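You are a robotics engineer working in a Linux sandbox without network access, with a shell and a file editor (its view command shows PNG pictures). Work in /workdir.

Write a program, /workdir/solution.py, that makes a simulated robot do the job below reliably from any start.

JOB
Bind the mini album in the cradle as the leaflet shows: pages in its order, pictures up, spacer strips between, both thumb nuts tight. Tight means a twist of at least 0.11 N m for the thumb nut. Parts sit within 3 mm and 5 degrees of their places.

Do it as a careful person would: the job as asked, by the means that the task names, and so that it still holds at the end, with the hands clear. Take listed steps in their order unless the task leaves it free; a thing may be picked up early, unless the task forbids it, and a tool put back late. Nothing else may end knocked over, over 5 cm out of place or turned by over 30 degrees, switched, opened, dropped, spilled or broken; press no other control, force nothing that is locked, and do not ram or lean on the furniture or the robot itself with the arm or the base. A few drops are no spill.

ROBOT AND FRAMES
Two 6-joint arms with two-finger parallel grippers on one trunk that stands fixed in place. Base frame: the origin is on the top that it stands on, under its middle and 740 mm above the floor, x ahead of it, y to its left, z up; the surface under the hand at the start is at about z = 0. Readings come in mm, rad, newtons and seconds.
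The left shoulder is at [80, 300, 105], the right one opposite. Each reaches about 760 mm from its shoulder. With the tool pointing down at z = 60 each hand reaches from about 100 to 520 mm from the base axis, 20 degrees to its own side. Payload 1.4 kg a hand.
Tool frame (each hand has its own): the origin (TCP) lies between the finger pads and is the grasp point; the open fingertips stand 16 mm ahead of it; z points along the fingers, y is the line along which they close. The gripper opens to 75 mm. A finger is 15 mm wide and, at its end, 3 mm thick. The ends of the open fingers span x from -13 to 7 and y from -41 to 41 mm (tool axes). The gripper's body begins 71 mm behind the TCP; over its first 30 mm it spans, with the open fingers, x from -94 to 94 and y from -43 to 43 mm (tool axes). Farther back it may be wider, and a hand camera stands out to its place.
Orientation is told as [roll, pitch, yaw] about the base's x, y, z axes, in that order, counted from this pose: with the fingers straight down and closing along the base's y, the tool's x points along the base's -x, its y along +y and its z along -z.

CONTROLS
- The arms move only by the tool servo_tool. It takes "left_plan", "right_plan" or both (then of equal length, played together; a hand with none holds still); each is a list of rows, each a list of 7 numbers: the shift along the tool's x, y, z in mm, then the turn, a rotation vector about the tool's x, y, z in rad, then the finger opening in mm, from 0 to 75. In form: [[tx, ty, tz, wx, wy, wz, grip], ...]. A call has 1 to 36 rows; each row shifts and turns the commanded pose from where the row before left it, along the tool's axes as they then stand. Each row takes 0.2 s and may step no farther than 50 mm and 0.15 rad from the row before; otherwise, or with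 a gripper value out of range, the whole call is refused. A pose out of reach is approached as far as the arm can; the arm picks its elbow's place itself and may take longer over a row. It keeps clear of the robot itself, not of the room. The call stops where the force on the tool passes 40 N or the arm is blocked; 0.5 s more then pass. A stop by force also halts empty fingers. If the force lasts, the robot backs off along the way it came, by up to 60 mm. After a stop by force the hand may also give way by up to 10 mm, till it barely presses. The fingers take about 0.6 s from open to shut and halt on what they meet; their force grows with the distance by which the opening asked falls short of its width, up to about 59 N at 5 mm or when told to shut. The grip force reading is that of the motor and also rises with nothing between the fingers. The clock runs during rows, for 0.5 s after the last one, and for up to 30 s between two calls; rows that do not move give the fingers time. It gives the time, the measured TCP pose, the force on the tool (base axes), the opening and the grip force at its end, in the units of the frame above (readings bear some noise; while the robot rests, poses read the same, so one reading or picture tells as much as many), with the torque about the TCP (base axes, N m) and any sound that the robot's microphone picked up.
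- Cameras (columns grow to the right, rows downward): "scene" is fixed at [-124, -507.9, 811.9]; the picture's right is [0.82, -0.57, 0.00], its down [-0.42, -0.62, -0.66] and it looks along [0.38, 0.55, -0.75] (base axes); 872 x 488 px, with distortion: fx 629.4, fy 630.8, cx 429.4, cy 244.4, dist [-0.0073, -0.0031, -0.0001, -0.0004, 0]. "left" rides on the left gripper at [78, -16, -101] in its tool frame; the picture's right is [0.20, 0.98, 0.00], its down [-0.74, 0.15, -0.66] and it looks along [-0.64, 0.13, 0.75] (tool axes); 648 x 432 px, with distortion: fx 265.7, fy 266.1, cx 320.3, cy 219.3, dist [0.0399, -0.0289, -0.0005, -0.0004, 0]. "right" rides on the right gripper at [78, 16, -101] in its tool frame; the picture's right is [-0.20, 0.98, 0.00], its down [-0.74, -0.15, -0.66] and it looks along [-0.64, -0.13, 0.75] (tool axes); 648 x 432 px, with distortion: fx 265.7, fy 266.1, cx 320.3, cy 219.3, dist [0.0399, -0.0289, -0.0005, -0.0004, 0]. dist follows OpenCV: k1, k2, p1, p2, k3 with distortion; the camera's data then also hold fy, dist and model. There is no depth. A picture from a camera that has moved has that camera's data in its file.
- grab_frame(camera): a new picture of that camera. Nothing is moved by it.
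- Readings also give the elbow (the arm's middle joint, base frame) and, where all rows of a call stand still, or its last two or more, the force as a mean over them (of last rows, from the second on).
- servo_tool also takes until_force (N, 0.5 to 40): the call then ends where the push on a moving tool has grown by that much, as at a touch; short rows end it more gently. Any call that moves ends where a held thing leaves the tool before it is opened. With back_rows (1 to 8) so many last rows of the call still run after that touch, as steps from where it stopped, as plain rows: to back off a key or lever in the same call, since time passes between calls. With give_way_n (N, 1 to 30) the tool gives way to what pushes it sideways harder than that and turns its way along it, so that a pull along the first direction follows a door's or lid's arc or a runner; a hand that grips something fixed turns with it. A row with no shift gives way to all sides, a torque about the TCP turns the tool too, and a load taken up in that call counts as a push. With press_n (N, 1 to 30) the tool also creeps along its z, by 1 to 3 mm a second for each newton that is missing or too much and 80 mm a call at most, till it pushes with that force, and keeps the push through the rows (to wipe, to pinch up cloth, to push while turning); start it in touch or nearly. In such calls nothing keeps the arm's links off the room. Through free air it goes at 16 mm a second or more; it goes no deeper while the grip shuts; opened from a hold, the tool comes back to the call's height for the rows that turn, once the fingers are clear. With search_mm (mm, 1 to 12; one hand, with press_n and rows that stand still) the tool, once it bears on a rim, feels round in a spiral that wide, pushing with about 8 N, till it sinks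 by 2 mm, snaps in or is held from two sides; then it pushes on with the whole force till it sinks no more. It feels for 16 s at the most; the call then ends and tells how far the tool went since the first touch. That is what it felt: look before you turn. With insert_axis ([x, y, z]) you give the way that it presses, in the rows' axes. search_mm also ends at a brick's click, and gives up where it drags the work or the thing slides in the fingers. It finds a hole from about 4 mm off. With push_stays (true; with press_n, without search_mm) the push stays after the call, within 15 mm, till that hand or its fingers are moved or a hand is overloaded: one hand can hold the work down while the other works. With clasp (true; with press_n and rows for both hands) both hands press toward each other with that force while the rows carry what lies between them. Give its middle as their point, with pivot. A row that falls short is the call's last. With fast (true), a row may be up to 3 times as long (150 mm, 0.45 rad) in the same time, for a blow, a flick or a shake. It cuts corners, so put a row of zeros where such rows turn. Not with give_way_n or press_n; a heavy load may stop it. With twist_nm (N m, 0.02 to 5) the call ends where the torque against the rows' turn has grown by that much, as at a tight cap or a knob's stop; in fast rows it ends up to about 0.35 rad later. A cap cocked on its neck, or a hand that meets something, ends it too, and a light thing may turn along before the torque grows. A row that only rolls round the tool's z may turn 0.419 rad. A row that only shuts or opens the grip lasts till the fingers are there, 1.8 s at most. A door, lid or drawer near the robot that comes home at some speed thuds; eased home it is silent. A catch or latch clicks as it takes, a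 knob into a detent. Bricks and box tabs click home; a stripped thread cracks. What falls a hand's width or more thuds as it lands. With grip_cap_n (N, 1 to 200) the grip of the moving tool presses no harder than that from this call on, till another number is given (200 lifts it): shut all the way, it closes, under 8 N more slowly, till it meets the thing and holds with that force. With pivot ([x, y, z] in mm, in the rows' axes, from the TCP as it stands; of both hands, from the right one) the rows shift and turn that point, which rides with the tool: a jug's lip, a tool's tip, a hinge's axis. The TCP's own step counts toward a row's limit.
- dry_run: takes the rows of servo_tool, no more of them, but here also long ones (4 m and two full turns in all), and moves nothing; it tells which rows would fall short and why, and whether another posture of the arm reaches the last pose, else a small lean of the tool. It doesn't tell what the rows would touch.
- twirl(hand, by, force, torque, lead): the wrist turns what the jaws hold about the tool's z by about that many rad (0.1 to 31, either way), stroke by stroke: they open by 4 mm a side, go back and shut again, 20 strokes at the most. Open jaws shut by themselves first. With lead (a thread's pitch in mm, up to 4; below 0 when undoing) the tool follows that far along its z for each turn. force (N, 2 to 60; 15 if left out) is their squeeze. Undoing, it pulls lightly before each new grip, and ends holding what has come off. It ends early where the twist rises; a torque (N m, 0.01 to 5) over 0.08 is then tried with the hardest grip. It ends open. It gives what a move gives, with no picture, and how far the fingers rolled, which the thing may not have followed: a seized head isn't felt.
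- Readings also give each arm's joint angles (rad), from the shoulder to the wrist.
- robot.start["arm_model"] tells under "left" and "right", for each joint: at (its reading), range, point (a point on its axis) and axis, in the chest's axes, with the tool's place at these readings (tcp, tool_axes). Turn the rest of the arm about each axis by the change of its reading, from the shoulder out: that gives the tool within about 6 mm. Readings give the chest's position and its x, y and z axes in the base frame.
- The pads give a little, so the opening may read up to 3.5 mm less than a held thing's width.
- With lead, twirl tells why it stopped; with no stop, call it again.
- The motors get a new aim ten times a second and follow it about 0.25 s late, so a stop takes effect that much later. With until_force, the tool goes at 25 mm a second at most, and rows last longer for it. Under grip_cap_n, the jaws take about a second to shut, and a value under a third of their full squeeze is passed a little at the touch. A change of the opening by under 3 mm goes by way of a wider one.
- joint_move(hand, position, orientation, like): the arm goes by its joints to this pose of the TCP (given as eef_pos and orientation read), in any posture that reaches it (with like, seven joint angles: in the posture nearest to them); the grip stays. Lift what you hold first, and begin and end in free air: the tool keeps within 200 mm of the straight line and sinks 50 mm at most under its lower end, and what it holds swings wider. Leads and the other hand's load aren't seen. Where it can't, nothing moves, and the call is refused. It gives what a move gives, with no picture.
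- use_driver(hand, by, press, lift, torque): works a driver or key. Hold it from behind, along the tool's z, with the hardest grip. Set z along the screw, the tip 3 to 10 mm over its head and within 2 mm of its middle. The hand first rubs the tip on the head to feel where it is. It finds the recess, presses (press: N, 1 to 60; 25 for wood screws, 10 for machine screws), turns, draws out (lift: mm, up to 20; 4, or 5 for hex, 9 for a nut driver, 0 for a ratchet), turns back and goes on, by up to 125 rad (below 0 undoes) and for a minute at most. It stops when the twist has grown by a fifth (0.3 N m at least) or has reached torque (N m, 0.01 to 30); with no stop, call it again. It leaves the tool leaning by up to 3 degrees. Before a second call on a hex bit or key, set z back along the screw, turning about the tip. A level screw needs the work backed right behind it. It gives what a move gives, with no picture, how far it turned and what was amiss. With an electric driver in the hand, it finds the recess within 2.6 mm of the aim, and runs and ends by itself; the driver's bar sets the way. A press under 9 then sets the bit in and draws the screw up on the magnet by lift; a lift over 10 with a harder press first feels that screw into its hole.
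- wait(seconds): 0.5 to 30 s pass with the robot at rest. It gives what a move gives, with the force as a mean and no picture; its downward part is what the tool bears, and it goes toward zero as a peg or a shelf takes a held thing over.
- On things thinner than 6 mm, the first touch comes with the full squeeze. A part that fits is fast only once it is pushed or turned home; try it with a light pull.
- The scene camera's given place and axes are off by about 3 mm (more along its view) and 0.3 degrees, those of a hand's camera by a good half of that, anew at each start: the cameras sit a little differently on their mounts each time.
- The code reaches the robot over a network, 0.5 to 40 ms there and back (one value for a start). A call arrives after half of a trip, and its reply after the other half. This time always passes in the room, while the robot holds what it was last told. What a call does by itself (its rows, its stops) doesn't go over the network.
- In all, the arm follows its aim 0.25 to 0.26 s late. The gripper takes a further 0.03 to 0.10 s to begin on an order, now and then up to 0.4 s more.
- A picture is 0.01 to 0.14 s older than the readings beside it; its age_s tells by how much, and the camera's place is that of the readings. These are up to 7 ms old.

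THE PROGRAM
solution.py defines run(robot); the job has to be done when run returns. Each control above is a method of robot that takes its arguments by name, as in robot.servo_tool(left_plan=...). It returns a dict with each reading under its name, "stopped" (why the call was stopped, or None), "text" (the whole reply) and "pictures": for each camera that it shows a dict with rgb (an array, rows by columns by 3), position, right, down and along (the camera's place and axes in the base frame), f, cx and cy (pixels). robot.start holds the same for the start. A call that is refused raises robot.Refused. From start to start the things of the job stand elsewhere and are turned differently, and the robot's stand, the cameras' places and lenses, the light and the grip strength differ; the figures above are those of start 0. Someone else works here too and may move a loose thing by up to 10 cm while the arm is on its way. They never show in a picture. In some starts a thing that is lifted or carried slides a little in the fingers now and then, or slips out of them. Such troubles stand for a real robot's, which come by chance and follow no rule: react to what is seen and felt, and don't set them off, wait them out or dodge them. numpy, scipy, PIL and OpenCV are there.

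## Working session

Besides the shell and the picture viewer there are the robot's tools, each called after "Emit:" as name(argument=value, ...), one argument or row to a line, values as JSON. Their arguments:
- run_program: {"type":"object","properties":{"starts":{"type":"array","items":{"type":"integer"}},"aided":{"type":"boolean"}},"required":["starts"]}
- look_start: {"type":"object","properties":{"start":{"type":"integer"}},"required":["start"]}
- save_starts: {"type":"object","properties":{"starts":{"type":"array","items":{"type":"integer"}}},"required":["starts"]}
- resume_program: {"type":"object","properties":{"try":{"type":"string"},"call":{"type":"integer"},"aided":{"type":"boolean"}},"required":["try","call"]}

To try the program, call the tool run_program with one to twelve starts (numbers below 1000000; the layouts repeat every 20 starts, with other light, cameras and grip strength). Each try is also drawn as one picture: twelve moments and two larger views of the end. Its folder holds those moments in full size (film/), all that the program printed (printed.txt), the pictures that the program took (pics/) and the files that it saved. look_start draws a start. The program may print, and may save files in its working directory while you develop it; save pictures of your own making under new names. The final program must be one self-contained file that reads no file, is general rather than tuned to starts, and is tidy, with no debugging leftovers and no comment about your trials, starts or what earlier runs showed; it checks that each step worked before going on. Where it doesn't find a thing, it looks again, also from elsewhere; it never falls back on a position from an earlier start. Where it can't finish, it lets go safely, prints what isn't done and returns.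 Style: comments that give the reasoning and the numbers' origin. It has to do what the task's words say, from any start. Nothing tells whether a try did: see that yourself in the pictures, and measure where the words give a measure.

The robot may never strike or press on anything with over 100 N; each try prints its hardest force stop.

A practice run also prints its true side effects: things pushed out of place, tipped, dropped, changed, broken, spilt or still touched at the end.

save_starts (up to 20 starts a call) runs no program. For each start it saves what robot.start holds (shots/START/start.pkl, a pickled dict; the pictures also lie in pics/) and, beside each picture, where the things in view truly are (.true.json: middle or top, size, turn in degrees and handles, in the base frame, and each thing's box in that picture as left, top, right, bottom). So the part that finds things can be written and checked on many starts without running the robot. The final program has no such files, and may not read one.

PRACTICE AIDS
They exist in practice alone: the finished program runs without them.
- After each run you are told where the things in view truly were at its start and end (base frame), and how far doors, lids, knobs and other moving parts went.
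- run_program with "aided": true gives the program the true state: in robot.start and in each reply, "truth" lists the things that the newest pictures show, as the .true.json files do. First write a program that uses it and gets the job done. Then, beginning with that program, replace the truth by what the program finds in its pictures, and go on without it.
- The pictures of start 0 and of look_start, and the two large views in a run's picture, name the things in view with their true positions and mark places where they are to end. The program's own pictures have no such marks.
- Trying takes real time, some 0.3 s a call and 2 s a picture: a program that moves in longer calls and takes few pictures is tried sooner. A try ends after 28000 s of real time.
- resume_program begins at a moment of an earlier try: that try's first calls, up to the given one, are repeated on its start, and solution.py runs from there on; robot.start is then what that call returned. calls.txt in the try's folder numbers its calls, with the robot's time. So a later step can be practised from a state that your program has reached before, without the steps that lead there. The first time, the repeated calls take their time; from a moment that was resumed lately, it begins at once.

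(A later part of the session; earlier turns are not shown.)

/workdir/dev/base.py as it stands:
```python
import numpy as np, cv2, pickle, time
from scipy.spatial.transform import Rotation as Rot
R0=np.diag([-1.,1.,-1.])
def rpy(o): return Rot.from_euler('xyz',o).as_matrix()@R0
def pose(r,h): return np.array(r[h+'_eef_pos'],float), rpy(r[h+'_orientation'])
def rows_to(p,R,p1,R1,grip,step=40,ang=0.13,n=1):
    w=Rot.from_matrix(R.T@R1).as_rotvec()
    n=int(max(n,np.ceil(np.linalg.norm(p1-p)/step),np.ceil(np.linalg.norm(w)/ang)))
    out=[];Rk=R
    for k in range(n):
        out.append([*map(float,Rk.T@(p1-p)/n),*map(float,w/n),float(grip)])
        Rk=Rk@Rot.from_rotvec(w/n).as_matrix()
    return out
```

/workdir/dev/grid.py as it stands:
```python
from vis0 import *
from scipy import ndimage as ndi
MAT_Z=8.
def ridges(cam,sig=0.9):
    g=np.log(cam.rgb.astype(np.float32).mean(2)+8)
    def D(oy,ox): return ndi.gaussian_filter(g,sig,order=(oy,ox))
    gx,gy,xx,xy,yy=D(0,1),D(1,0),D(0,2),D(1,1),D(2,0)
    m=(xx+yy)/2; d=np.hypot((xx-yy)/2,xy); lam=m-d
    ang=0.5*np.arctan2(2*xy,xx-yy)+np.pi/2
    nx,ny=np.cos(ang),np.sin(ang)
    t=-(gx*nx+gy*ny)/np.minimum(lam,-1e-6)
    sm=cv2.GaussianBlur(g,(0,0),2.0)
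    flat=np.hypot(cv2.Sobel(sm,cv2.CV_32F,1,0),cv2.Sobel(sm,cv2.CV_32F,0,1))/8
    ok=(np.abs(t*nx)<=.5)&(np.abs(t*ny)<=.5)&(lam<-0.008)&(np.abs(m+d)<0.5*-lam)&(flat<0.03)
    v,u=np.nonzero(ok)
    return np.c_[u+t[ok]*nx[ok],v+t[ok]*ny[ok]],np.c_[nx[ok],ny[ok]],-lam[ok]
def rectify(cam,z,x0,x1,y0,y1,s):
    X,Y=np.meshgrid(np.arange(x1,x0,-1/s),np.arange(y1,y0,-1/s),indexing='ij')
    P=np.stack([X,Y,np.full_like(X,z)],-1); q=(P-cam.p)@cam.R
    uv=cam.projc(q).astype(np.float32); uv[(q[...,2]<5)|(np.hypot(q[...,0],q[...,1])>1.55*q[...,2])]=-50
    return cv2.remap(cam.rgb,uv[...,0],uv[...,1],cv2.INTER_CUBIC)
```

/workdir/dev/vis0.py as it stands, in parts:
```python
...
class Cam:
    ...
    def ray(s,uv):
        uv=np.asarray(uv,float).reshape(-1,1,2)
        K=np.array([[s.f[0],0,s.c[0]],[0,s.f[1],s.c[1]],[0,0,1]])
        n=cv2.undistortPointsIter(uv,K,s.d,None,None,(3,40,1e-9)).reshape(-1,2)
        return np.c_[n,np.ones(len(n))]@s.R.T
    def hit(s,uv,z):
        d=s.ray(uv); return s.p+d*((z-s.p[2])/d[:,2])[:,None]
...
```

View /tmp/a.png

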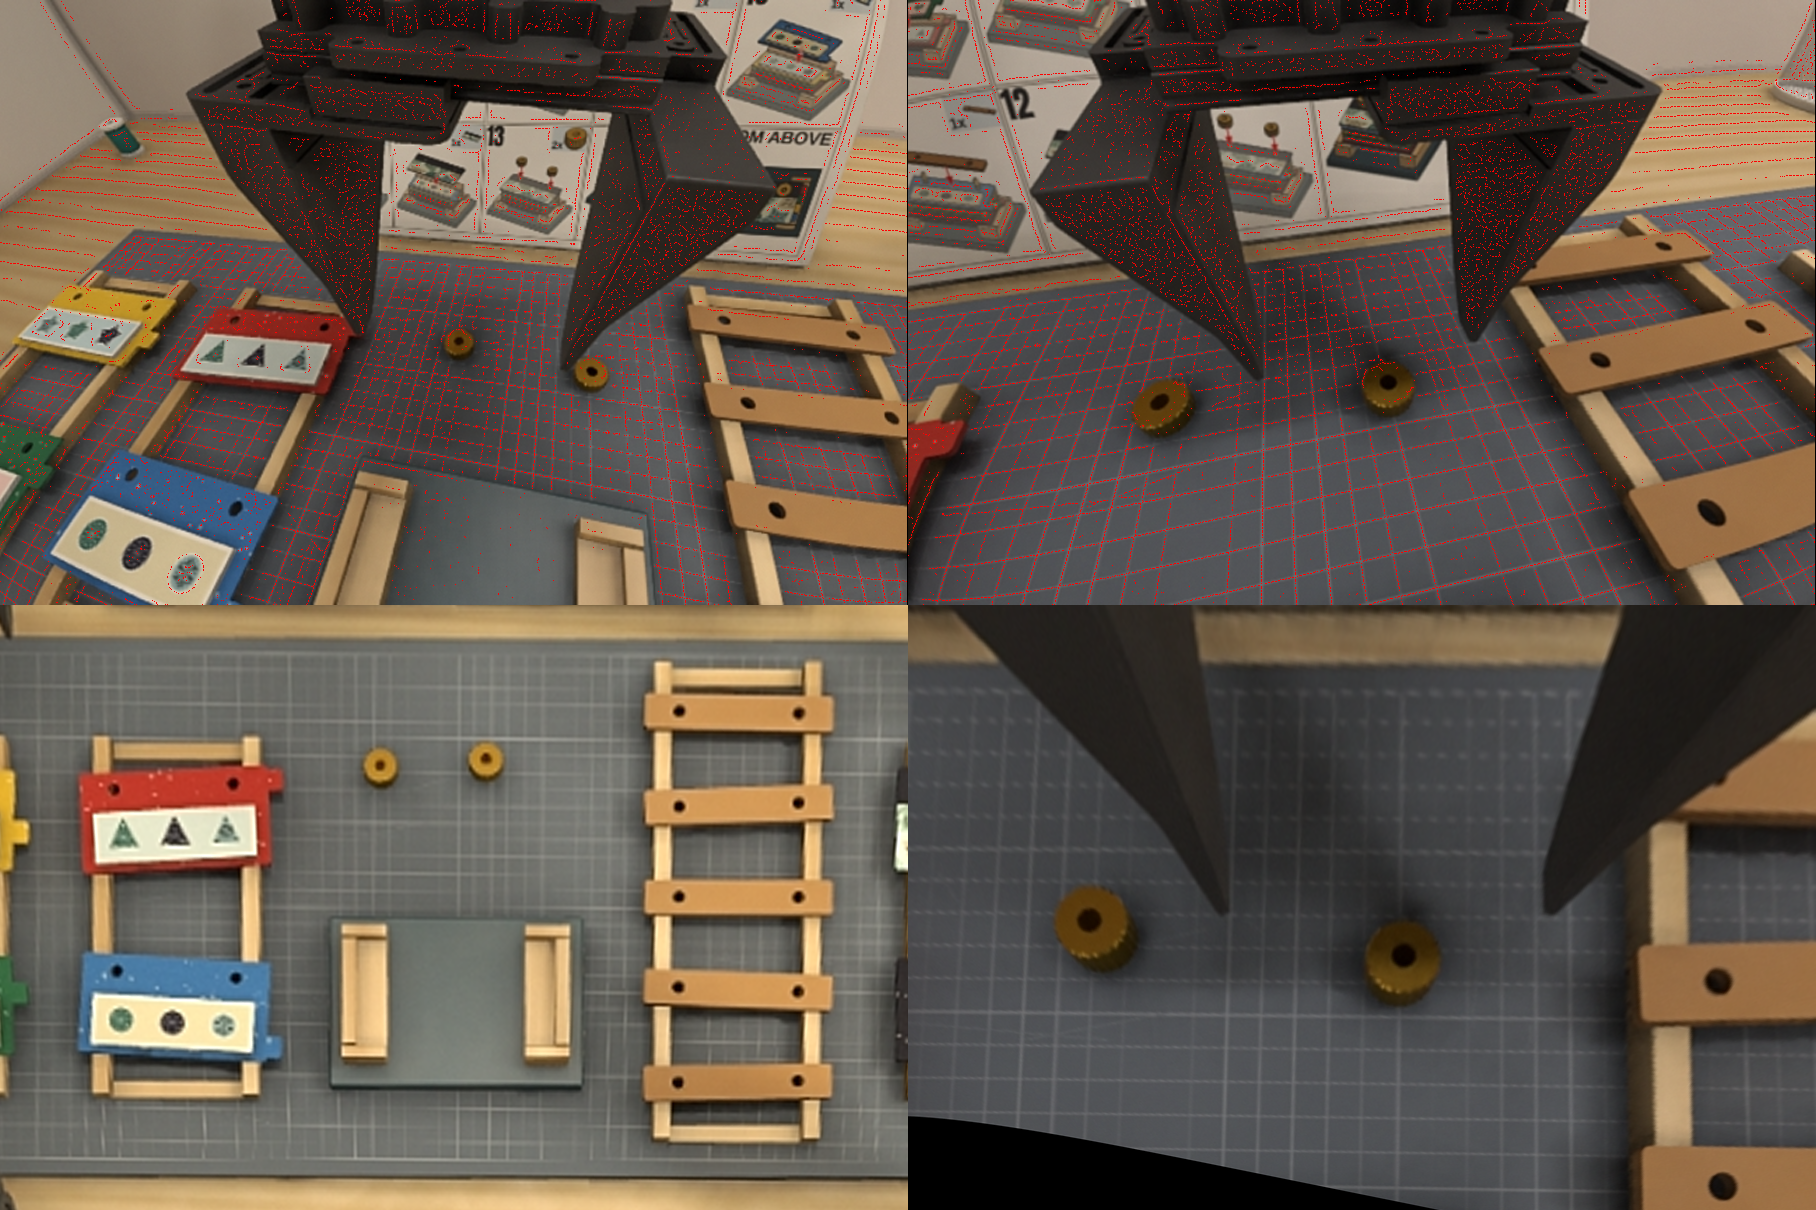

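```bash
cd /workdir; cat >> dev/grid.py <<'EOF'

def gridfit(cam,P,N,S,origin=(140.,-360.),box=(140,440,-360,400),verbose=False):
    """returns R,p of cam in the mat frame"""
    R=cam.R.copy();p=cam.p.copy()
    D=cam.ray(P)@R; T=np.c_[-N[:,1],N[:,0]]
    D2=cam.ray(P+T)@R; D1=cam.ray(P+N)@R
    X=cam.hit(P,MAT_Z)
    c=cv2.GaussianBlur(cam.rgb,(0,0),1.5)[np.round(P[:,1]).astype(int).clip(0,431),np.round(P[:,0]).astype(int).clip(0,647)].astype(float)+4
    ok=((D@R.T)[:,2]<0)&(np.linalg.norm(X-p,axis=1)<330)&(X[:,0]>box[0]-30)&(X[:,0]<box[1]+30)&(X[:,1]>box[2]-30)&(X[:,1]<box[3]+30)&(S>0.015)
    D,D1,D2,S,c,P=D[ok],D1[ok],D2[ok],S[ok],c[ok],P[ok]
    n=np.cross(D,D2); n/=np.linalg.norm(n,axis=1)[:,None]
    Du=D/np.linalg.norm(D,axis=1)[:,None]
    w0=np.minimum(S,0.06)
    for sc in (.2,.15,.1,.07,.05,.04,.04,.03,.03,.03):
        nw=n@R.T; dw=Du@R.T
        e=nw[:,:2]/np.sqrt(1-dw[:,:2]**2)
        k=np.argmin(np.abs(e),1); i=np.arange(len(k)); r=e[i,k]
        J=np.cross(nw,np.eye(3)[k])/np.sqrt(1-dw[i,k]**2)[:,None]
        w=w0/(1+(r/sc)**2)**2
        dr=-np.linalg.solve((J*w[:,None]).T@J+np.eye(3)*1e-3,J.T@(w*r))
        R=Rot.from_rotvec(dr).as_matrix()@R
    Rm=R.copy()
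    good=np.abs(r)<.12; ax=1-k  # coordinate that is constant along the line
    dw=D@R.T; U=dw[:,:2]/-dw[:,2:]; u=U[i,ax]
    h0=p[2]-MAT_Z; hs=h0+np.arange(-25,25,.25)
    w=w0*good/(1+(U**2).sum(1))
    F=[np.exp(2j*np.pi*hs[:,None]*u[ax==a]/10)@w[ax==a] for a in(0,1)]
    j=np.argmax(abs(F[0])+abs(F[1])); p[2]=hs[j]+MAT_Z
    for a in(0,1):
        ph=-np.angle(F[a][j])/2/np.pi*10+origin[a]
        p[a]+=(ph-p[a]+5)%10-5
    for sc in (2,2,1.5,1,1,.7,.5,.4,.4,.4):
        dw=D@R.T; t=(MAT_Z-p[2])/dw[:,2]; X=p+dw*t[:,None]
        d1=D1@R.T; X1=p+d1*((MAT_Z-p[2])/d1[:,2])[:,None]
        mmpx=np.abs((X1-X)[i,ax])+1e-3
        r=(X[i,ax]-np.array(origin)[ax]+5)%10-5
        g=np.eye(3)[ax]; g[:,2]=-dw[i,ax]/dw[:,2]
        J=np.c_[g,np.cross(X-p,g)]/mmpx[:,None]; r=r/mmpx
        w=w0*good/(1+(r/sc)**2)**2*(mmpx<1.8)
        H=(J*w[:,None]).T@J
        d=-np.linalg.solve(H+np.eye(6)*1e-6,J.T@(w*r))
        p+=d[:3];R=Rot.from_rotvec(d[3:]).as_matrix()@R
    inl=good&(abs(r)<.6)&(mmpx<1.8)
    line=np.round((X[i,ax]-np.array(origin)[ax])/10).astype(int)
    maj=[[np.mean((S*mmpx)[inl&(ax==a)&(line%5==m)]) if (inl&(ax==a)&(line%5==m)).any() else 0 for m in range(5)] for a in(0,1)]
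    return R,p,dict(n=[int((inl&(ax==a)).sum()) for a in(0,1)],frac=inl.sum()/(good&(mmpx<1.8)).sum(),rms=np.sqrt(np.mean(r[inl]**2)),man=np.degrees(Rot.from_matrix(R@Rm.T).as_rotvec()),maj=np.array(maj),P=P[inl],col=np.median(c[inl],0))
EOF
cat > /tmp/t.py <<'EOF'
import sys; sys.path.insert(0,'dev')
from grid import *; from mont import mont
np.set_printoptions(precision=2,suppress=True,linewidth=200)
log=pickle.load(open('runs/003_start0/log.pkl','rb'))
for h,r,g in log[2:]:
    cam=Cam(g['pictures'][h])
    R,p,i=gridfit(cam,*ridges(cam))
    print(h,r[h+'_eef_pos'],'dp',p-cam.p,'dR',np.degrees(Rot.from_matrix(R@cam.R.T).as_rotvec()),i['n'],'%.2f %.2f'%(i['frac'],i['rms']),i['man'],i['maj'].argmax(1),i['maj'].max(1)/np.sort(i['maj'],1)[:,-2])
EOF
python3 /tmp/t.py
```

```text
left [389.5, 0.4, 109.2] dp [ -5.41  -2.65 -17.35] dR [ 9.25  3.3  -0.26] [188, 540] 0.23 0.30 [ 0.15 -0.45  0.15] [0 3] [1.06 1.04]
left [300.8, 19.2, 129.7] dp [-1.25 -0.52 11.91] dR [13.98  3.35 -0.51] [295, 608] 0.25 0.33 [ 0.64 -0.55  0.07] [4 4] [1.07 1.08]
left [259.7, 19.2, 99.8] dp [ 0.02 -0.56  6.01] dR [10.43  3.09 -0.24] [437, 713] 0.28 0.29 [-0.05 -0.66  0.36] [0 4] [1.3  1.13]
left [249.9, 19.8, 59.9] dp [-0.55 -4.04 -9.25] dR [ 7.73  2.78 -0.46] [629, 834] 0.33 0.26 [ 0.03 -0.69 -0.19] [3 3] [1.21 1.16]
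left [249.7, 180.4, 59.2] dp [-0.89 -0.62 -9.47] dR [7.26 4.65 0.21] [635, 596] 0.26 0.26 [-0.05 -0.18  0.27] [3 3] [1.83 1.64]
left [349.4, 180.7, 59.1] dp [-0.44  2.29 19.52] dR [ 9.95  5.55 -0.08] [583, 531] 0.18 0.29 [ 0.05  0.51 -0.04] [4 3] [1.   1.22]
left [299.8, 299.4, 147.6] dp [-4.56 -4.17 -4.13] dR [10.72  5.12 -0.08] [97, 457] 0.30 0.29 [ 0.43 -1.68  0.4 ] [3 2] [1.06 1.49]
right [300.0, -294.9, 119.9] dp [-1.19 -2.52 -5.41] dR [-8.38 -2.76  1.09] [147, 337] 0.21 0.29 [ 0.72 -0.48  0.02] [0 2] [1.01 1.07]
right [249.3, -293.7, 90.9] dp [-0.77 -0.89 12.79] dR [-7.69 -4.72  0.43] [286, 501] 0.36 0.32 [ 0.68 -0.53 -0.  ] [1 1] [1.08 1.09]
right [298.4, -144.5, 60.0] dp [-4.42  2.49  2.4 ] dR [-3.43 -2.67  1.12] [338, 589] 0.20 0.30 [-0.15 -0.45 -0.11] [0 0] [2.4  1.14]
right [359.7, -29.2, 51.0] dp [ -1.69  -4.3  -11.29] dR [-4.8  -2.33  0.83] [443, 833] 0.18 0.30 [ 0.4  -0.1  -0.07] [0 3] [1.32 1.2 ]
right [390.0, -60.1, 109.2] dp [-1.24 -0.35  5.4 ] dR [-1.03 -1.28 -0.59] [756, 324] 0.44 0.28 [ 0.31  0.1  -1.  ] [0 2] [1.53 1.27]
```

```bash
cd /workdir; python3 - <<'EOF'
s=open('dev/grid.py').read()
s=s[:s.index('def gridfit')]
s+='''
def hough(D,T,f):
    """D: normalised points, T: unit tangents. Returns unit normals of the lines' planes, counts, label per point."""
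    q=D[:,:2]*f; q0=q.mean(0); q=q-q0
    th=np.arctan2(T[:,0],-T[:,1])%np.pi
    NA=540; a=(np.round(th/np.pi*NA).astype(int)[:,None]+np.arange(-24,25))%NA
    cs,sn=np.cos(np.arange(NA)*np.pi/NA),np.sin(np.arange(NA)*np.pi/NA)
    rho=np.round(q[:,:1]*cs[a]+q[:,1:]*sn[a]).astype(int).clip(-699,699)+700
    H=np.bincount((a*1400+rho).ravel(),minlength=NA*1400).reshape(NA,1400).astype(np.float32)
    H=cv2.GaussianBlur(H,(0,0),0.6)
    pk=(H==cv2.dilate(H,np.ones((13,5),np.uint8)))&(H>10)
    ia,ir=np.nonzero(pk); o=np.argsort(-H[pk])[:150]
    lab=np.full(len(q),-1); out=[]
    for a_,r_ in zip(ia[o],ir[o]):
        n=np.array([cs[a_],sn[a_]]); r=r_-700.
        cand=np.nonzero((lab<0)&(abs(q@n-r)<4)&(abs(T@n)<.2))[0]
        for tol in(1.2,.8,.6):
            m=cand[abs(q[cand]@n-r)<tol]
            if len(m)<18: break
            c=q[m].mean(0); ev,V=np.linalg.eigh(np.cov((q[m]-c).T)); n=V[:,0]; r=c@n
        else:
            lab[m]=len(out); nn=np.array([n[0],n[1],-(r+q0@n)/f]); c3=np.r_[(c+q0)/f,1]
            out.append((nn/np.linalg.norm(nn),c3/np.linalg.norm(c3),len(m)))
    return np.array([o[0] for o in out]),np.array([o[1] for o in out]),np.array([o[2] for o in out]),lab
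def gridfit(cam,P,N,S,origin=(140.,-360.),box=(140,440,-360,400),verbose=False):
    """returns R,p of cam in the mat frame"""
    R=cam.R.copy();p=cam.p.copy()
    D=cam.ray(P)@R; T=np.c_[-N[:,1],N[:,0]]
    D2=cam.ray(P+T)@R; D1=cam.ray(P+N)@R
    X=cam.hit(P,MAT_Z)
    c=cv2.GaussianBlur(cam.rgb,(0,0),1.5)[np.round(P[:,1]).astype(int).clip(0,431),np.round(P[:,0]).astype(int).clip(0,647)].astype(float)+4
    ok=((D@R.T)[:,2]<0)&(np.linalg.norm(X-p,axis=1)<330)&(X[:,0]>box[0]-30)&(X[:,0]<box[1]+30)&(X[:,1]>box[2]-30)&(X[:,1]<box[3]+30)&(S>0.015)
    D,D1,D2,S,c,P=D[ok],D1[ok],D2[ok],S[ok],c[ok],P[ok]
    T=(D2-D)[:,:2]; T/=np.linalg.norm(T,axis=1)[:,None]
    n,Du,cnt,lab=hough(D,T,cam.f[0])
    for sc in (.1,.07,.05,.03,.02,.015,.01,.007,.005,.005,.005):
        nw=n@R.T; dw=Du@R.T
        e=nw[:,:2]/np.sqrt(1-dw[:,:2]**2)
        k=np.argmin(np.abs(e),1); i=np.arange(len(k)); r=e[i,k]
        J=np.cross(np.eye(3)[k],nw)/-np.sqrt(1-dw[i,k]**2)[:,None]
        w=cnt/(1+(r/sc)**2)**2
        dr=-np.linalg.solve((J*w[:,None]).T@J+np.eye(3)*1e-3,J.T@(w*r))
        R=Rot.from_rotvec(dr).as_matrix()@R
    Rm=R.copy()
    good=(lab>=0)&(np.abs(r)<.015)[lab]; ax=1-k[lab]; i=np.arange(len(ax))
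    w0=np.minimum(S,0.06)
    dw=D@R.T; U=dw[:,:2]/-dw[:,2:]; u=U[i,ax]
    h0=p[2]-MAT_Z; hs=h0+np.arange(-20,20,.25)
    w=w0*good/(1+(U**2).sum(1))
    F=[np.exp(2j*np.pi*hs[:,None]*u[ax==a]/10)@w[ax==a] for a in(0,1)]
    j=np.argmax(abs(F[0])+abs(F[1])); p[2]=hs[j]+MAT_Z
    for a in(0,1):
        ph=-np.angle(F[a][j])/2/np.pi*10+origin[a]
        p[a]+=(ph-p[a]+5)%10-5
    for it,sc in enumerate((2,2,1.5,1,1,.7,.5,.4,.4,.4)):
        dw=D@R.T; t=(MAT_Z-p[2])/dw[:,2]; X=p+dw*t[:,None]
        if it==5:
            d2=D2@R.T; tt=np.abs(p+d2*((MAT_Z-p[2])/d2[:,2])[:,None]-X)[:,:2]
            ax=tt.argmin(1); good=tt.min(1)<.25*tt.max(1)
        d1=D1@R.T; X1=p+d1*((MAT_Z-p[2])/d1[:,2])[:,None]
        mmpx=np.abs((X1-X)[i,ax])+1e-3
        r=(X[i,ax]-np.array(origin)[ax]+5)%10-5
        g=np.eye(3)[ax]; g[:,2]=-dw[i,ax]/dw[:,2]
        J=np.c_[g,np.cross(X-p,g)]/mmpx[:,None]; r=r/mmpx
        w=w0*good/(1+(r/sc)**2)**2*(mmpx<1.8)
        H=(J*w[:,None]).T@J
        d=-np.linalg.solve(H+np.eye(6)*1e-6,J.T@(w*r))
        p+=d[:3];R=Rot.from_rotvec(d[3:]).as_matrix()@R
    inl=good&(abs(r)<.6)&(mmpx<1.8)
    line=np.round((X[i,ax]-np.array(origin)[ax])/10).astype(int)
    maj=[[np.mean((S*mmpx)[inl&(ax==a)&(line%5==m)]) if (inl&(ax==a)&(line%5==m)).any() else 0 for m in range(5)] for a in(0,1)]
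    return R,p,dict(n=[int((inl&(ax==a)).sum()) for a in(0,1)],frac=inl.sum()/(good&(mmpx<1.8)).sum(),rms=np.sqrt(np.mean(r[inl]**2)),man=np.degrees(Rot.from_matrix(R@Rm.T).as_rotvec()),maj=np.array(maj),P=P[inl],col=np.median(c[inl],0))
'''
open('dev/grid.py','w').write(s)
EOF
time python3 /tmp/t.py
```

```text
left [389.5, 0.4, 109.2] dp [ 4.53  5.08 -8.24] dR [ 5.    3.56 -0.63] [1859, 1809] 0.90 0.26 [-0.11 -0.04 -0.1 ] [0 2] [1.64 1.33]
left [300.8, 19.2, 129.7] dp [-1.18 -1.74  1.71] dR [ 4.25  3.49 -0.41] [2493, 2224] 0.87 0.25 [-0.01  0.17 -0.04] [4 2] [1.49 1.26]
left [259.7, 19.2, 99.8] dp [ 0.22 -0.11  0.68] dR [ 4.7   3.31 -0.49] [2586, 2138] 0.86 0.25 [-0.01  0.14 -0.02] [4 2] [1.4 1.3]
left [249.9, 19.8, 59.9] dp [1.27 0.87 0.48] dR [ 4.7   3.15 -0.3 ] [2548, 2057] 0.82 0.25 [-0.03  0.06 -0.02] [4 2] [1.33 1.36]
left [249.7, 180.4, 59.2] dp [-2.43 -3.31  5.5 ] dR [ 2.69  4.42 -0.23] [2664, 2155] 0.78 0.28 [ 0.01 -0.03  0.02] [4 2] [1.32 1.52]
left [349.4, 180.7, 59.1] dp [-3.2   4.77  6.37] dR [ 1.93  4.54 -0.35] [3688, 2986] 0.84 0.27 [-0.05 -0.04 -0.04] [4 3] [1.58 1.42]
left [299.8, 299.4, 147.6] dp [-3.72  2.2   7.46] dR [-0.31  4.86 -0.27] [1159, 1001] 0.78 0.25 [-0.55 -0.19 -0.12] [4 3] [1.44 1.42]
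right [300.0, -294.9, 119.9] dp [-2.75 -1.99 -4.41] dR [-0.55 -3.04  0.96] [1307, 1108] 0.76 0.27 [-0.07 -0.22 -0.07] [0 3] [1.63 1.21]
right [249.3, -293.7, 90.9] dp [-2.93 -1.98 -4.71] dR [-0.46 -3.17  0.99] [1181, 1056] 0.72 0.26 [-0.18 -0.21 -0.06] [0 3] [1.27 1.3 ]
right [298.4, -144.5, 60.0] dp [-4.14  1.46 -4.5 ] dR [ 0.47 -3.    1.13] [2431, 2495] 0.78 0.26 [-0.03 -0.04 -0.04] [0 3] [1.52 1.18]
right [359.7, -29.2, 51.0] dp [-3.88  2.39 -5.6 ] dR [ 0.73 -2.89  1.01] [3916, 3376] 0.83 0.26 [-0.02 -0.08 -0.03] [0 3] [1.62 1.33]
right [390.0, -60.1, 109.2] dp [-3.13  3.55  0.38] dR [ 0.19 -2.75  0.58] [1377, 832] 0.74 0.28 [-0.02 -0.33 -0.  ] [0 3] [1.48 1.3 ]
real	0m1.584s
user	0m2.828s
sys	0m0.119s
```

```bash
cd /workdir; cat dev/base.py > solution.py; cat >> solution.py <<'EOF'
def run(robot):
    r=robot.start; log=[]
    cmd={h:pose(r,h) for h in('left','right')}
    def go(h,p,o,g=75,pic=True,tag='',cam=None):
        nonlocal r
        p=np.array(p,float);R=rpy(o)
        r=robot.servo_tool(**{h+'_plan':rows_to(*cmd[h],p,R,g)})
        cmd[h]=(p,R)
        pm,Rm=pose(r,h)
        if np.linalg.norm(pm-p)>6 or 'short' in r['text']:
            print('SHORT',h,p,o,'->',r[h+'_eef_pos'],r[h+'_orientation'],r['stopped'],[l for l in r['text'].split('\n') if 'short' in l]); cmd[h]=(pm,Rm)
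        if pic:
            g=robot.grab_frame(camera=cam or h)
            log.append((cam or h,{k:v for k,v in r.items() if k!='truth'},g,tag,p,o))
    Q=np.pi/2
    for h,s in(('left',1),('right',-1)):
        if h=='left': P=[(335,331),(225,331),(225,181),(335,181),(355,50),(230,20)]
        else: P=[(335,-295),(225,-295),(182,-145),(290,-145),(380,-145),(355,-20),(230,20)]
        for x,y in P:
            go(h,[x,y,100],[0,0,-s*Q],tag='hi')
            if not(h=='right' and y==-295 and x==225) and x!=230: go(h,[x,y,62],[0,0,-s*Q],tag='lo')
        go(h,[230,20,72],[0,0,-s*Q],tag='lo')
        for d in [(1,0,0),(2,0,0),(3,0,0),(2,0,0),(1,0,0),(0,0,0),(0,1,0),(0,2,0),(0,3,0),(0,2,0),(0,1,0),(0,0,0),(0,0,1),(0,0,2),(0,0,3),(0,0,2),(0,0,1),(0,0,0)]:
            go(h,np.array([230,20,72])+d,[0,0,-s*Q],tag='small')
        for o in[(.02,0,0),(.04,0,0),(.02,0,0),(0,0,0),(0,.02,0),(0,.04,0),(0,.02,0),(0,0,0),(0,0,.02),(0,0,.04),(0,0,.02),(0,0,0)]:
            go(h,np.array([230,20,72]),np.array([0,0,-s*Q])+o,tag='rot')
        for y in(-2.9,-2.2,-.8,0,.8): go(h,[230,20,80],[0,0,s*y],tag='yaw')
        for g in (50,20,0): go(h,[300,20,80],[0,0,0],g=g,tag='grip')
        go(h,[300,s*300,130],[0,0,0],pic=False)
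    go('right',[300,-40,60],[0,0,0],pic=False)
    go('left',[300,140,60],[0,0,-Q],tag='side')
    go('right',[300,-40,60],[0,0,Q],tag='side',cam='left')
    go('right',[300,-40,60],[0,0,Q],g=20,tag='side',cam='left')
    pickle.dump((robot.start['arm_model'],log),open('log.pkl','wb'))
EOF
```

```text
(no output)
```

Emit:
run_program(
  starts=[0,18],
)

```text
start 0: the program ran to its end; ended at 114 s after 211 calls; force stops 0; side effects: none; picture: runs/004_start0/film.png
truly, at the start (base frame, mm): binding cradle middle [230.0, 20.0, 23.0], turned -90.0 degrees; post cover middle [225.0, -295.0, 42.0], turned -90.0 degrees; spacer strip middle [182.0, -145.0, 22.0], turned -89.0 degrees; album page middle [335.0, 181.0, 23.0], turned -87.0 degrees; spacer strip middle [236.0, -145.0, 22.0], turned -92.0 degrees; album page middle [225.0, 331.0, 23.0], turned -89.0 degrees; spacer strip middle [290.0, -145.0, 22.0], turned -90.0 degrees; album page middle [335.0, 331.0, 23.0], turned -91.0 degrees; spacer strip middle [344.0, -145.0, 22.0], turned -88.0 degrees; album page middle [225.0, 181.0, 23.0], turned -93.0 degrees; spacer strip middle [398.0, -145.0, 22.0], turned -91.0 degrees; patterned cover middle [335.0, -295.0, 22.0], turned -92.0 degrees; thumb nut middle [360.0, 55.0, 14.0], turned 90.0 degrees; thumb nut middle [351.0, -30.0, 14.0], turned -4.0 degrees; drying rest middle [280.0, 335.0, 14.0], turned -90.0 degrees; drying rest middle [280.0, -295.0, 14.0], turned -90.0 degrees
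truly, at the end (base frame, mm): binding cradle middle [230.0, 20.0, 23.0], turned -90.0 degrees; post cover middle [225.0, -295.0, 42.0], turned -90.0 degrees; spacer strip middle [182.0, -145.0, 22.0], turned -89.0 degrees; album page middle [335.0, 181.0, 23.0], turned -87.0 degrees; spacer strip middle [236.0, -145.0, 22.0], turned -92.0 degrees; album page middle [225.0, 331.0, 23.0], turned -89.0 degrees; spacer strip middle [290.0, -145.0, 22.0], turned -90.0 degrees; album page middle [335.0, 331.0, 23.0], turned -91.0 degrees; spacer strip middle [344.0, -145.0, 22.0], turned -88.0 degrees; album page middle [225.0, 181.0, 23.0], turned -93.0 degrees; spacer strip middle [398.0, -145.0, 22.0], turned -91.0 degrees; patterned cover middle [335.0, -295.0, 22.0], turned -92.0 degrees; thumb nut middle [360.0, 55.0, 14.0], turned 90.0 degrees; thumb nut middle [351.0, -30.0, 14.0], turned -4.0 degrees; drying rest middle [280.0, 185.0, 14.0], turned -90.0 degrees; drying rest middle [290.0, -145.0, 14.0], turned -90.0 degrees
SHORT left [300. 140.  60.] [0, 0, -1.5707963267948966] -> [300.3, 148.1, 59.8] [-0.011, 0.01, -1.532] None []
SHORT right [300. -40.  60.] [0, 0, 1.5707963267948966] -> [278.0, -63.7, 67.0] [-0.072, 0.099, 0.065] None ['right hand out of reach, approached as far as the arm can: row 2 (row 2: the arm would meet the other arm; short by 0.0 mm and 0.122 rad)']
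SHORT right [300. -40.  60.] [0, 0, 1.5707963267948966] -> [278.0, -64.3, 67.5] [-0.075, 0.101, 0.066] None ['right hand out of reach, approached as far as the arm can: row 1 (row 1: the arm would meet the other arm; short by 3.0 mm and 0.122 rad)']

start 18: the program ran to its end; ended at 113 s after 211 calls; force stops 0; side effects: none; picture: runs/004_start18/film.png
truly, at the start (base frame, mm): binding cradle middle [230.0, 20.0, 23.0], turned -90.0 degrees; post cover middle [225.0, -295.0, 42.0], turned -90.0 degrees; spacer strip middle [182.0, -145.0, 22.0], turned -89.0 degrees; album page middle [335.0, 181.0, 23.0], turned -87.0 degrees; spacer strip middle [236.0, -145.0, 22.0], turned -92.0 degrees; album page middle [225.0, 331.0, 23.0], turned -89.0 degrees; spacer strip middle [290.0, -145.0, 22.0], turned -90.0 degrees; album page middle [335.0, 331.0, 23.0], turned -91.0 degrees; spacer strip middle [344.0, -145.0, 22.0], turned -88.0 degrees; album page middle [225.0, 181.0, 23.0], turned -93.0 degrees; spacer strip middle [398.0, -145.0, 22.0], turned -91.0 degrees; patterned cover middle [335.0, -295.0, 22.0], turned -92.0 degrees; thumb nut middle [360.0, 55.0, 14.0], turned 90.0 degrees; thumb nut middle [360.0, -15.0, 14.0], turned 90.0 degrees; drying rest middle [280.0, -295.0, 14.0], turned -90.0 degrees; drying rest middle [280.0, 335.0, 14.0], turned -90.0 degrees
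truly, at the end (base frame, mm): binding cradle middle [230.0, 20.0, 23.0], turned -90.0 degrees; post cover middle [225.0, -295.0, 42.0], turned -90.0 degrees; spacer strip middle [182.0, -145.0, 22.0], turned -89.0 degrees; album page middle [335.0, 181.0, 23.0], turned -87.0 degrees; spacer strip middle [236.0, -145.0, 22.0], turned -92.0 degrees; album page middle [225.0, 331.0, 23.0], turned -89.0 degrees; spacer strip middle [290.0, -145.0, 22.0], turned -90.0 degrees; album page middle [335.0, 331.0, 23.0], turned -91.0 degrees; spacer strip middle [344.0, -145.0, 22.0], turned -88.0 degrees; album page middle [225.0, 181.0, 23.0], turned -93.0 degrees; spacer strip middle [398.0, -145.0, 22.0], turned -91.0 degrees; patterned cover middle [335.0, -295.0, 22.0], turned -92.0 degrees; thumb nut middle [360.0, 55.0, 14.0], turned 90.0 degrees; thumb nut middle [360.0, -15.0, 14.0], turned 90.0 degrees; drying rest middle [280.0, 185.0, 14.0], turned -90.0 degrees; project board middle [290.0, 20.0, 4.0], turned -90.0 degrees
SHORT right [300. -40.  60.] [0, 0, 1.5707963267948966] -> [300.3, -39.2, 61.6] [0.0, 0.002, 0.109] None ['right hand out of reach, approached as far as the arm can: row 2 (row 2: the arm would meet the other arm; short by 1.0 mm and 0.122 rad)']
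SHORT right [300. -40.  60.] [0, 0, 1.5707963267948966] -> [300.3, -40.1, 61.2] [0.002, 0.002, 0.112] None ['right hand out of reach, approached as far as the arm can: row 1 (row 1: the arm would meet the other arm; short by 1.0 mm and 0.122 rad)']
```

```bash
cd /workdir; cat >> dev/grid.py <<'EOF'
def localise(cam,origin=(290.,20.)):
    R,p,i=gridfit(cam,*ridges(cam),origin=origin)
    m=i['maj'].argmax(1); p[:2]+=(-m*10+20)%50-20
    return R,p,i
EOF
cat > /tmp/t.py <<'EOF'
import sys; sys.path.insert(0,'dev')
from grid import *; from mont import mont
np.set_printoptions(precision=2,suppress=True,linewidth=200)
for s in(0,18):
    am,log=pickle.load(open(f'runs/004_start{s}/log.pkl','rb'));out=[]
    for k,(h,r,g,tag,pc,o) in enumerate(log):
        cam=Cam(g['pictures'][h])
        try: R,p,i=localise(cam)
        except Exception as e: print('fail',e); continue
        out.append((k,h,tag,r,cam.p,cam.R,p,R,i))
        if s==0 and h=='left' or s==18 and h=='right': print(k,h[0],tag,r[h+'_eef_pos'],'dp',p-cam.p,'dR',np.degrees(Rot.from_matrix(R@cam.R.T).as_rotvec()),sum(i['n']),'%.2f'%(i['frac']),(i['maj'].max(1)/np.sort(i['maj'],1)[:,-2]).min().round(2))
    pickle.dump((am,out),open(f'dev/loc{s}.pkl','wb'))
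EOF
python3 /tmp/t.py
```

```text
0 l hi [334.6, 330.9, 100.1] dp [ 9.2   1.37 -1.57] dR [-0.07  5.08 -0.36] 3594 0.85 1.52
1 l lo [334.8, 330.6, 64.5] dp [ 9.33  2.   -1.13] dR [-0.12  5.01 -0.35] 3952 0.81 1.63
2 l hi [225.5, 330.8, 100.3] dp [ 9.26  2.96 -1.87] dR [ 0.    4.89 -0.2 ] 3284 0.84 1.51
3 l lo [225.0, 331.5, 62.6] dp [ 9.35  2.75 -1.94] dR [-0.04  4.81 -0.28] 3602 0.80 1.63
4 l hi [225.1, 180.1, 98.4] dp [12.61  9.73  5.12] dR [ 3.67  3.44 -0.47] 4591 0.85 1.38
5 l lo [224.6, 179.6, 62.1] dp [12.72 10.74  5.49] dR [ 3.75  3.55 -0.45] 5049 0.83 1.26
6 l hi [334.3, 179.5, 100.4] dp [11.15  8.1   3.85] dR [ 2.67  4.17 -0.17] 4675 0.85 1.21
7 l lo [334.0, 179.7, 64.0] dp [11.02  8.31  4.38] dR [ 2.73  4.33 -0.3 ] 5423 0.83 1.15
8 l hi [354.7, 48.8, 99.1] dp [12.9  10.14  4.46] dR [ 3.93  3.44 -0.4 ] 5205 0.83 1.27
9 l lo [354.5, 48.9, 62.5] dp [13.03 10.4   5.  ] dR [ 4.08  3.6  -0.43] 5599 0.80 1.28
10 l hi [230.0, 18.1, 99.8] dp [15.88 11.61  5.06] dR [ 5.1   2.12 -0.53] 5886 0.86 1.28
11 l lo [229.7, 19.3, 73.8] dp [15.49 12.03  6.04] dR [ 5.18  2.11 -0.52] 6303 0.83 1.24
12 l small [230.0, 19.0, 73.0] dp [15.28 11.98  5.88] dR [ 5.17  2.1  -0.51] 6359 0.84 1.26
13 l small [231.1, 19.9, 72.1] dp [15.3  12.08  5.63] dR [ 5.14  2.16 -0.51] 6274 0.83 1.26
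14 l small [231.5, 19.6, 72.7] dp [15.29 12.04  5.61] dR [ 5.12  2.15 -0.51] 6315 0.83 1.26
15 l small [231.5, 19.6, 72.8] dp [15.32 12.02  5.61] dR [ 5.12  2.15 -0.51] 6352 0.84 1.22
16 l small [230.8, 19.0, 72.9] dp [16.03 12.43  5.4 ] dR [ 5.12  2.13 -0.36] 6354 0.84 1.26
17 l small [229.5, 19.7, 71.6] dp [16.42 12.65  5.6 ] dR [ 5.17  2.16 -0.27] 6329 0.83 1.23
18 l small [229.2, 20.3, 71.3] dp [16.3  12.65  5.41] dR [ 5.2   2.18 -0.3 ] 6247 0.83 1.26
19 l small [228.9, 21.1, 71.7] dp [16.16 12.41  5.44] dR [ 5.2   2.18 -0.33] 6244 0.83 1.29
20 l small [229.2, 23.0, 71.0] dp [15.57 12.2   5.77] dR [ 5.21  2.19 -0.43] 6334 0.83 1.25
21 l small [229.2, 21.9, 71.3] dp [15.73 12.23  5.55] dR [ 5.19  2.17 -0.41] 6213 0.83 1.22
22 l small [229.7, 20.4, 72.5] dp [15.79 12.58  5.64] dR [ 5.12  2.1  -0.4 ] 6250 0.83 1.25
23 l small [230.1, 19.0, 72.8] dp [16.15 12.82  5.9 ] dR [ 5.14  2.09 -0.3 ] 6277 0.83 1.26
24 l small [230.0, 19.1, 73.3] dp [16.28 12.66  5.39] dR [ 5.11  2.1  -0.29] 6337 0.84 1.25
25 l small [230.2, 18.8, 74.4] dp [16.15 12.57  5.69] dR [ 5.11  2.09 -0.3 ] 6338 0.84 1.26
26 l small [230.1, 18.9, 75.3] dp [16.28 12.61  5.74] dR [ 5.11  2.08 -0.3 ] 6313 0.84 1.25
27 l small [230.2, 18.9, 75.1] dp [16.27 12.61  5.91] dR [ 5.13  2.09 -0.31] 6275 0.84 1.24
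28 l small [229.9, 19.4, 74.3] dp [16.09 12.46  5.53] dR [ 5.13  2.14 -0.33] 6243 0.84 1.27
29 l small [229.3, 19.6, 73.3] dp [16.29 12.68  5.8 ] dR [ 5.15  2.12 -0.28] 6287 0.83 1.3
30 l rot [230.1, 20.1, 71.4] dp [16.53 13.01  5.44] dR [ 5.28  2.18 -0.25] 6181 0.83 1.28
31 l rot [230.2, 19.6, 71.1] dp [16.68 13.39  5.29] dR [ 5.35  2.24 -0.28] 6321 0.84 1.26
32 l rot [230.4, 19.7, 72.5] dp [15.37 12.07  5.76] dR [ 5.23  1.93 -0.52] 6263 0.84 1.24
33 l rot [230.9, 18.9, 72.8] dp [15.73 12.17  5.9 ] dR [ 5.22  1.98 -0.43] 6338 0.84 1.25
34 l rot [230.7, 19.1, 71.6] dp [15.93 12.5   5.7 ] dR [ 5.    2.02 -0.34] 6364 0.83 1.34
35 l rot [230.3, 18.6, 71.9] dp [16.66 12.11  5.84] dR [ 5.12  2.04 -0.28] 6405 0.83 1.32
36 l rot [230.6, 19.5, 71.4] dp [16.01 11.48  5.79] dR [ 5.26  2.05 -0.5 ] 6388 0.84 1.29
37 l rot [230.1, 20.1, 71.1] dp [15.7  12.21  5.32] dR [ 5.32  2.08 -0.49] 6316 0.83 1.29
38 l rot [231.0, 19.9, 71.4] dp [15.34 11.98  5.81] dR [ 5.26  2.06 -0.54] 6406 0.84 1.28
39 l rot [230.5, 19.3, 71.7] dp [15.82 12.22  5.57] dR [ 5.18  2.08 -0.47] 6367 0.83 1.29
40 l rot [230.6, 19.6, 71.6] dp [15.53 12.04  5.61] dR [ 5.24  2.1  -0.4 ] 6314 0.84 1.26
41 l rot [230.1, 19.3, 71.2] dp [16.54 12.81  5.77] dR [ 5.2   2.09 -0.17] 6456 0.84 1.33
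42 l yaw [229.7, 20.6, 79.1] dp [17.29 10.77 -5.75] dR [ 5.45  1.94 -0.19] 6022 0.88 1.4
43 l yaw [230.6, 19.1, 79.9] dp [17.35 10.67  2.18] dR [ 5.35  1.81 -0.55] 6861 0.87 1.31
44 l yaw [231.0, 19.4, 79.5] dp [12.62 11.58  5.12] dR [ 5.05  2.46 -0.55] 6681 0.86 1.36
45 l yaw [230.2, 19.7, 79.1] dp [ 9.75 10.18 -0.41] dR [ 4.9   2.87 -0.62] 5457 0.86 1.32
46 l yaw [229.5, 20.1, 79.1] dp [ 9.45  8.71 -8.93] dR [ 4.76  3.1  -0.49] 6198 0.88 1.46
47 l grip [300.9, 19.4, 80.2] dp [9.07 8.7  1.49] dR [ 4.28  3.5  -0.5 ] 5474 0.86 1.3
48 l grip [301.2, 19.2, 79.5] dp [9.21 8.85 1.52] dR [ 4.25  3.46 -0.52] 5726 0.87 1.35
49 l grip [300.5, 19.4, 78.8] dp [9.53 8.91 1.74] dR [ 4.27  3.54 -0.48] 5992 0.87 1.3
101 l side [300.3, 148.1, 59.8] dp [12.35 13.35  5.66] dR [3.53 4.05 0.53] 5422 0.81 1.47
102 l side [300.0, 148.3, 59.8] dp [12.62 13.34  5.87] dR [3.54 4.07 0.46] 5442 0.81 1.48
103 l side [299.8, 148.4, 59.9] dp [12.6  13.26  5.92] dR [3.55 4.08 0.46] 5402 0.81 1.43
50 r hi [335.1, -294.4, 100.3] dp [-13.82  -1.99  -1.17] dR [ 1.22 -3.06 -3.23] 3339 0.74 1.34
51 r lo [334.1, -294.2, 63.6] dp [-13.29  -1.72  -0.51] dR [ 1.12 -3.11 -3.04] 3218 0.68 1.33
52 r hi [227.1, -293.8, 100.4] dp [-13.67  -0.68  -2.05] dR [ 1.44 -3.08 -3.  ] 3180 0.76 1.28
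53 r hi [181.0, -144.7, 99.9] dp [-17.59   3.65  -5.32] dR [ 2.11 -1.55 -2.86] 3410 0.88 1.03
54 r lo [181.8, -143.0, 61.1] dp [-17.15   3.6   -4.99] dR [ 2.11 -1.56 -2.82] 3526 0.83 1.07
55 r hi [289.9, -145.1, 101.8] dp [-15.44   2.27  -3.75] dR [ 1.91 -2.3  -3.06] 4311 0.85 1.14
56 r lo [289.4, -144.8, 64.5] dp [-15.23   1.56  -3.57] dR [ 1.86 -2.22 -3.  ] 4929 0.84 1.12
57 r hi [378.6, -147.8, 102.9] dp [-14.61   1.52  -2.76] dR [ 1.66 -2.56 -2.96] 3392 0.86 1.13
58 r lo [379.6, -146.3, 66.2] dp [-14.23   0.87  -2.62] dR [ 1.61 -2.46 -3.  ] 3827 0.84 1.2
59 r hi [352.5, -20.0, 102.2] dp [-15.53   2.99  -5.52] dR [ 1.9  -1.93 -2.91] 5373 0.89 1.19
60 r lo [353.3, -20.7, 62.8] dp [-15.93   3.13  -5.54] dR [ 1.76 -1.83 -2.84] 5688 0.84 1.05
61 r hi [228.0, 19.2, 99.2] dp [-18.37   4.53  -8.26] dR [ 1.89 -1.24 -2.84] 5401 0.87 1.38
62 r lo [227.4, 19.0, 74.2] dp [-18.01   4.11  -7.51] dR [ 1.9  -1.26 -2.86] 5359 0.85 1.36
63 r small [228.6, 19.3, 73.5] dp [-18.25   4.04  -7.48] dR [ 1.94 -1.28 -2.83] 5271 0.84 1.35
64 r small [229.1, 19.1, 73.1] dp [-18.36   4.08  -7.4 ] dR [ 1.91 -1.28 -2.84] 5236 0.85 1.34
65 r small [230.7, 19.2, 72.7] dp [-18.11   3.78  -7.3 ] dR [ 1.9  -1.28 -2.84] 5353 0.84 1.34
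66 r small [230.5, 20.4, 73.2] dp [-17.71   3.73  -7.6 ] dR [ 1.97 -1.27 -2.9 ] 5348 0.84 1.38
67 r small [229.4, 19.6, 72.5] dp [-17.47   3.86  -7.6 ] dR [ 1.88 -1.28 -3.  ] 5379 0.85 1.39
68 r small [228.6, 19.5, 72.3] dp [-16.79   3.33  -7.44] dR [ 1.88 -1.27 -3.11] 5325 0.84 1.33
69 r small [228.7, 19.9, 72.8] dp [-16.77   3.27  -7.5 ] dR [ 1.9  -1.27 -3.11] 5385 0.84 1.35
70 r small [228.6, 21.6, 73.1] dp [-16.73   3.35  -7.47] dR [ 1.92 -1.26 -3.09] 5425 0.85 1.39
71 r small [228.9, 23.6, 73.5] dp [-16.58   3.32  -7.63] dR [ 1.97 -1.26 -3.09] 5397 0.85 1.42
72 r small [228.9, 23.6, 73.5] dp [-16.6    3.39  -7.62] dR [ 1.96 -1.26 -3.09] 5434 0.85 1.4
73 r small [229.4, 23.3, 73.5] dp [-17.01   3.65  -7.65] dR [ 1.94 -1.25 -3.02] 5341 0.85 1.36
74 r small [229.0, 21.1, 72.4] dp [-17.57   3.74  -8.01] dR [ 1.85 -1.24 -2.96] 5344 0.85 1.37
75 r small [229.0, 21.0, 72.4] dp [-17.58   3.7   -8.  ] dR [ 1.86 -1.24 -2.96] 5366 0.85 1.36
76 r small [229.3, 21.1, 72.8] dp [-17.74   3.81  -7.99] dR [ 1.86 -1.24 -2.93] 5326 0.84 1.35
77 r small [229.4, 21.4, 74.3] dp [-17.77   3.98  -8.08] dR [ 1.9  -1.25 -2.89] 5380 0.85 1.37
78 r small [229.1, 21.5, 74.3] dp [-17.56   3.89  -7.94] dR [ 1.88 -1.24 -2.94] 5390 0.85 1.34
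79 r small [228.6, 20.0, 73.2] dp [-17.64   4.04  -7.89] dR [ 1.82 -1.27 -2.94] 5438 0.85 1.36
80 r small [228.4, 19.1, 72.2] dp [-17.85   4.03  -8.01] dR [ 1.82 -1.28 -2.88] 5393 0.85 1.34
81 r rot [229.2, 19.4, 73.2] dp [-17.98   4.08  -7.64] dR [ 1.88 -1.45 -2.84] 5453 0.85 1.36
82 r rot [229.8, 20.6, 72.8] dp [-18.08   4.02  -7.4 ] dR [ 1.85 -1.47 -2.85] 5220 0.84 1.36
83 r rot [229.7, 20.1, 72.3] dp [-17.2    3.38  -7.58] dR [ 1.8  -1.33 -3.1 ] 5398 0.85 1.37
84 r rot [229.6, 19.8, 71.5] dp [-16.65   3.32  -7.76] dR [ 1.84 -1.3  -3.1 ] 5393 0.83 1.34
85 r rot [229.3, 20.3, 73.0] dp [-16.32   3.33  -8.02] dR [ 1.97 -1.28 -3.  ] 5460 0.85 1.38
86 r rot [229.7, 21.1, 72.8] dp [-16.94   3.34  -7.99] dR [ 2.05 -1.4  -3.07] 5496 0.84 1.38
87 r rot [229.1, 20.2, 71.7] dp [-16.8    3.31  -8.26] dR [ 1.84 -1.38 -3.13] 5414 0.84 1.32
88 r rot [230.3, 20.0, 72.4] dp [-18.17   4.38  -7.86] dR [ 1.8  -1.39 -2.84] 5407 0.85 1.36
89 r rot [229.8, 19.1, 71.8] dp [-18.39   3.97  -7.74] dR [ 1.78 -1.45 -3.  ] 5297 0.84 1.35
90 r rot [229.1, 18.9, 72.2] dp [-17.09   3.27  -7.63] dR [ 1.81 -1.32 -3.12] 5323 0.84 1.31
91 r rot [229.7, 20.2, 72.8] dp [-17.06   3.36  -7.7 ] dR [ 1.94 -1.31 -2.96] 5247 0.84 1.33
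92 r rot [229.7, 21.0, 73.4] dp [-17.63   3.98  -7.51] dR [ 1.92 -1.32 -2.86] 5292 0.85 1.33
93 r yaw [230.0, 20.4, 79.7] dp [-12.06  -3.22  -2.55] dR [ 1.91 -1.01 -3.02] 4615 0.87 1.3
94 r yaw [229.4, 20.9, 81.0] dp [-16.32  -0.    -5.63] dR [ 1.95 -1.14 -2.85] 5418 0.89 1.44
95 r yaw [229.6, 20.6, 80.0] dp [-15.84   9.1   -7.71] dR [ 1.86 -1.62 -2.83] 5122 0.83 1.29
96 r yaw [228.8, 20.3, 79.6] dp [-10.78  11.2   -4.7 ] dR [ 1.83 -1.72 -2.73] 4192 0.80 1.34
97 r yaw [229.8, 20.3, 80.2] dp [-4.23  8.99  0.01] dR [ 1.69 -1.91 -2.81] 5551 0.82 1.1
98 r grip [299.8, 20.2, 80.9] dp [-9.34 11.46 -4.21] dR [ 1.71 -2.08 -2.94] 4697 0.83 1.26
99 r grip [299.7, 20.1, 80.5] dp [-9.4  11.37 -4.33] dR [ 1.63 -2.07 -2.84] 4862 0.83 1.3
100 r grip [299.8, 20.2, 80.7] dp [-9.32 11.31 -4.44] dR [ 1.63 -2.03 -2.85] 4869 0.82 1.25
```

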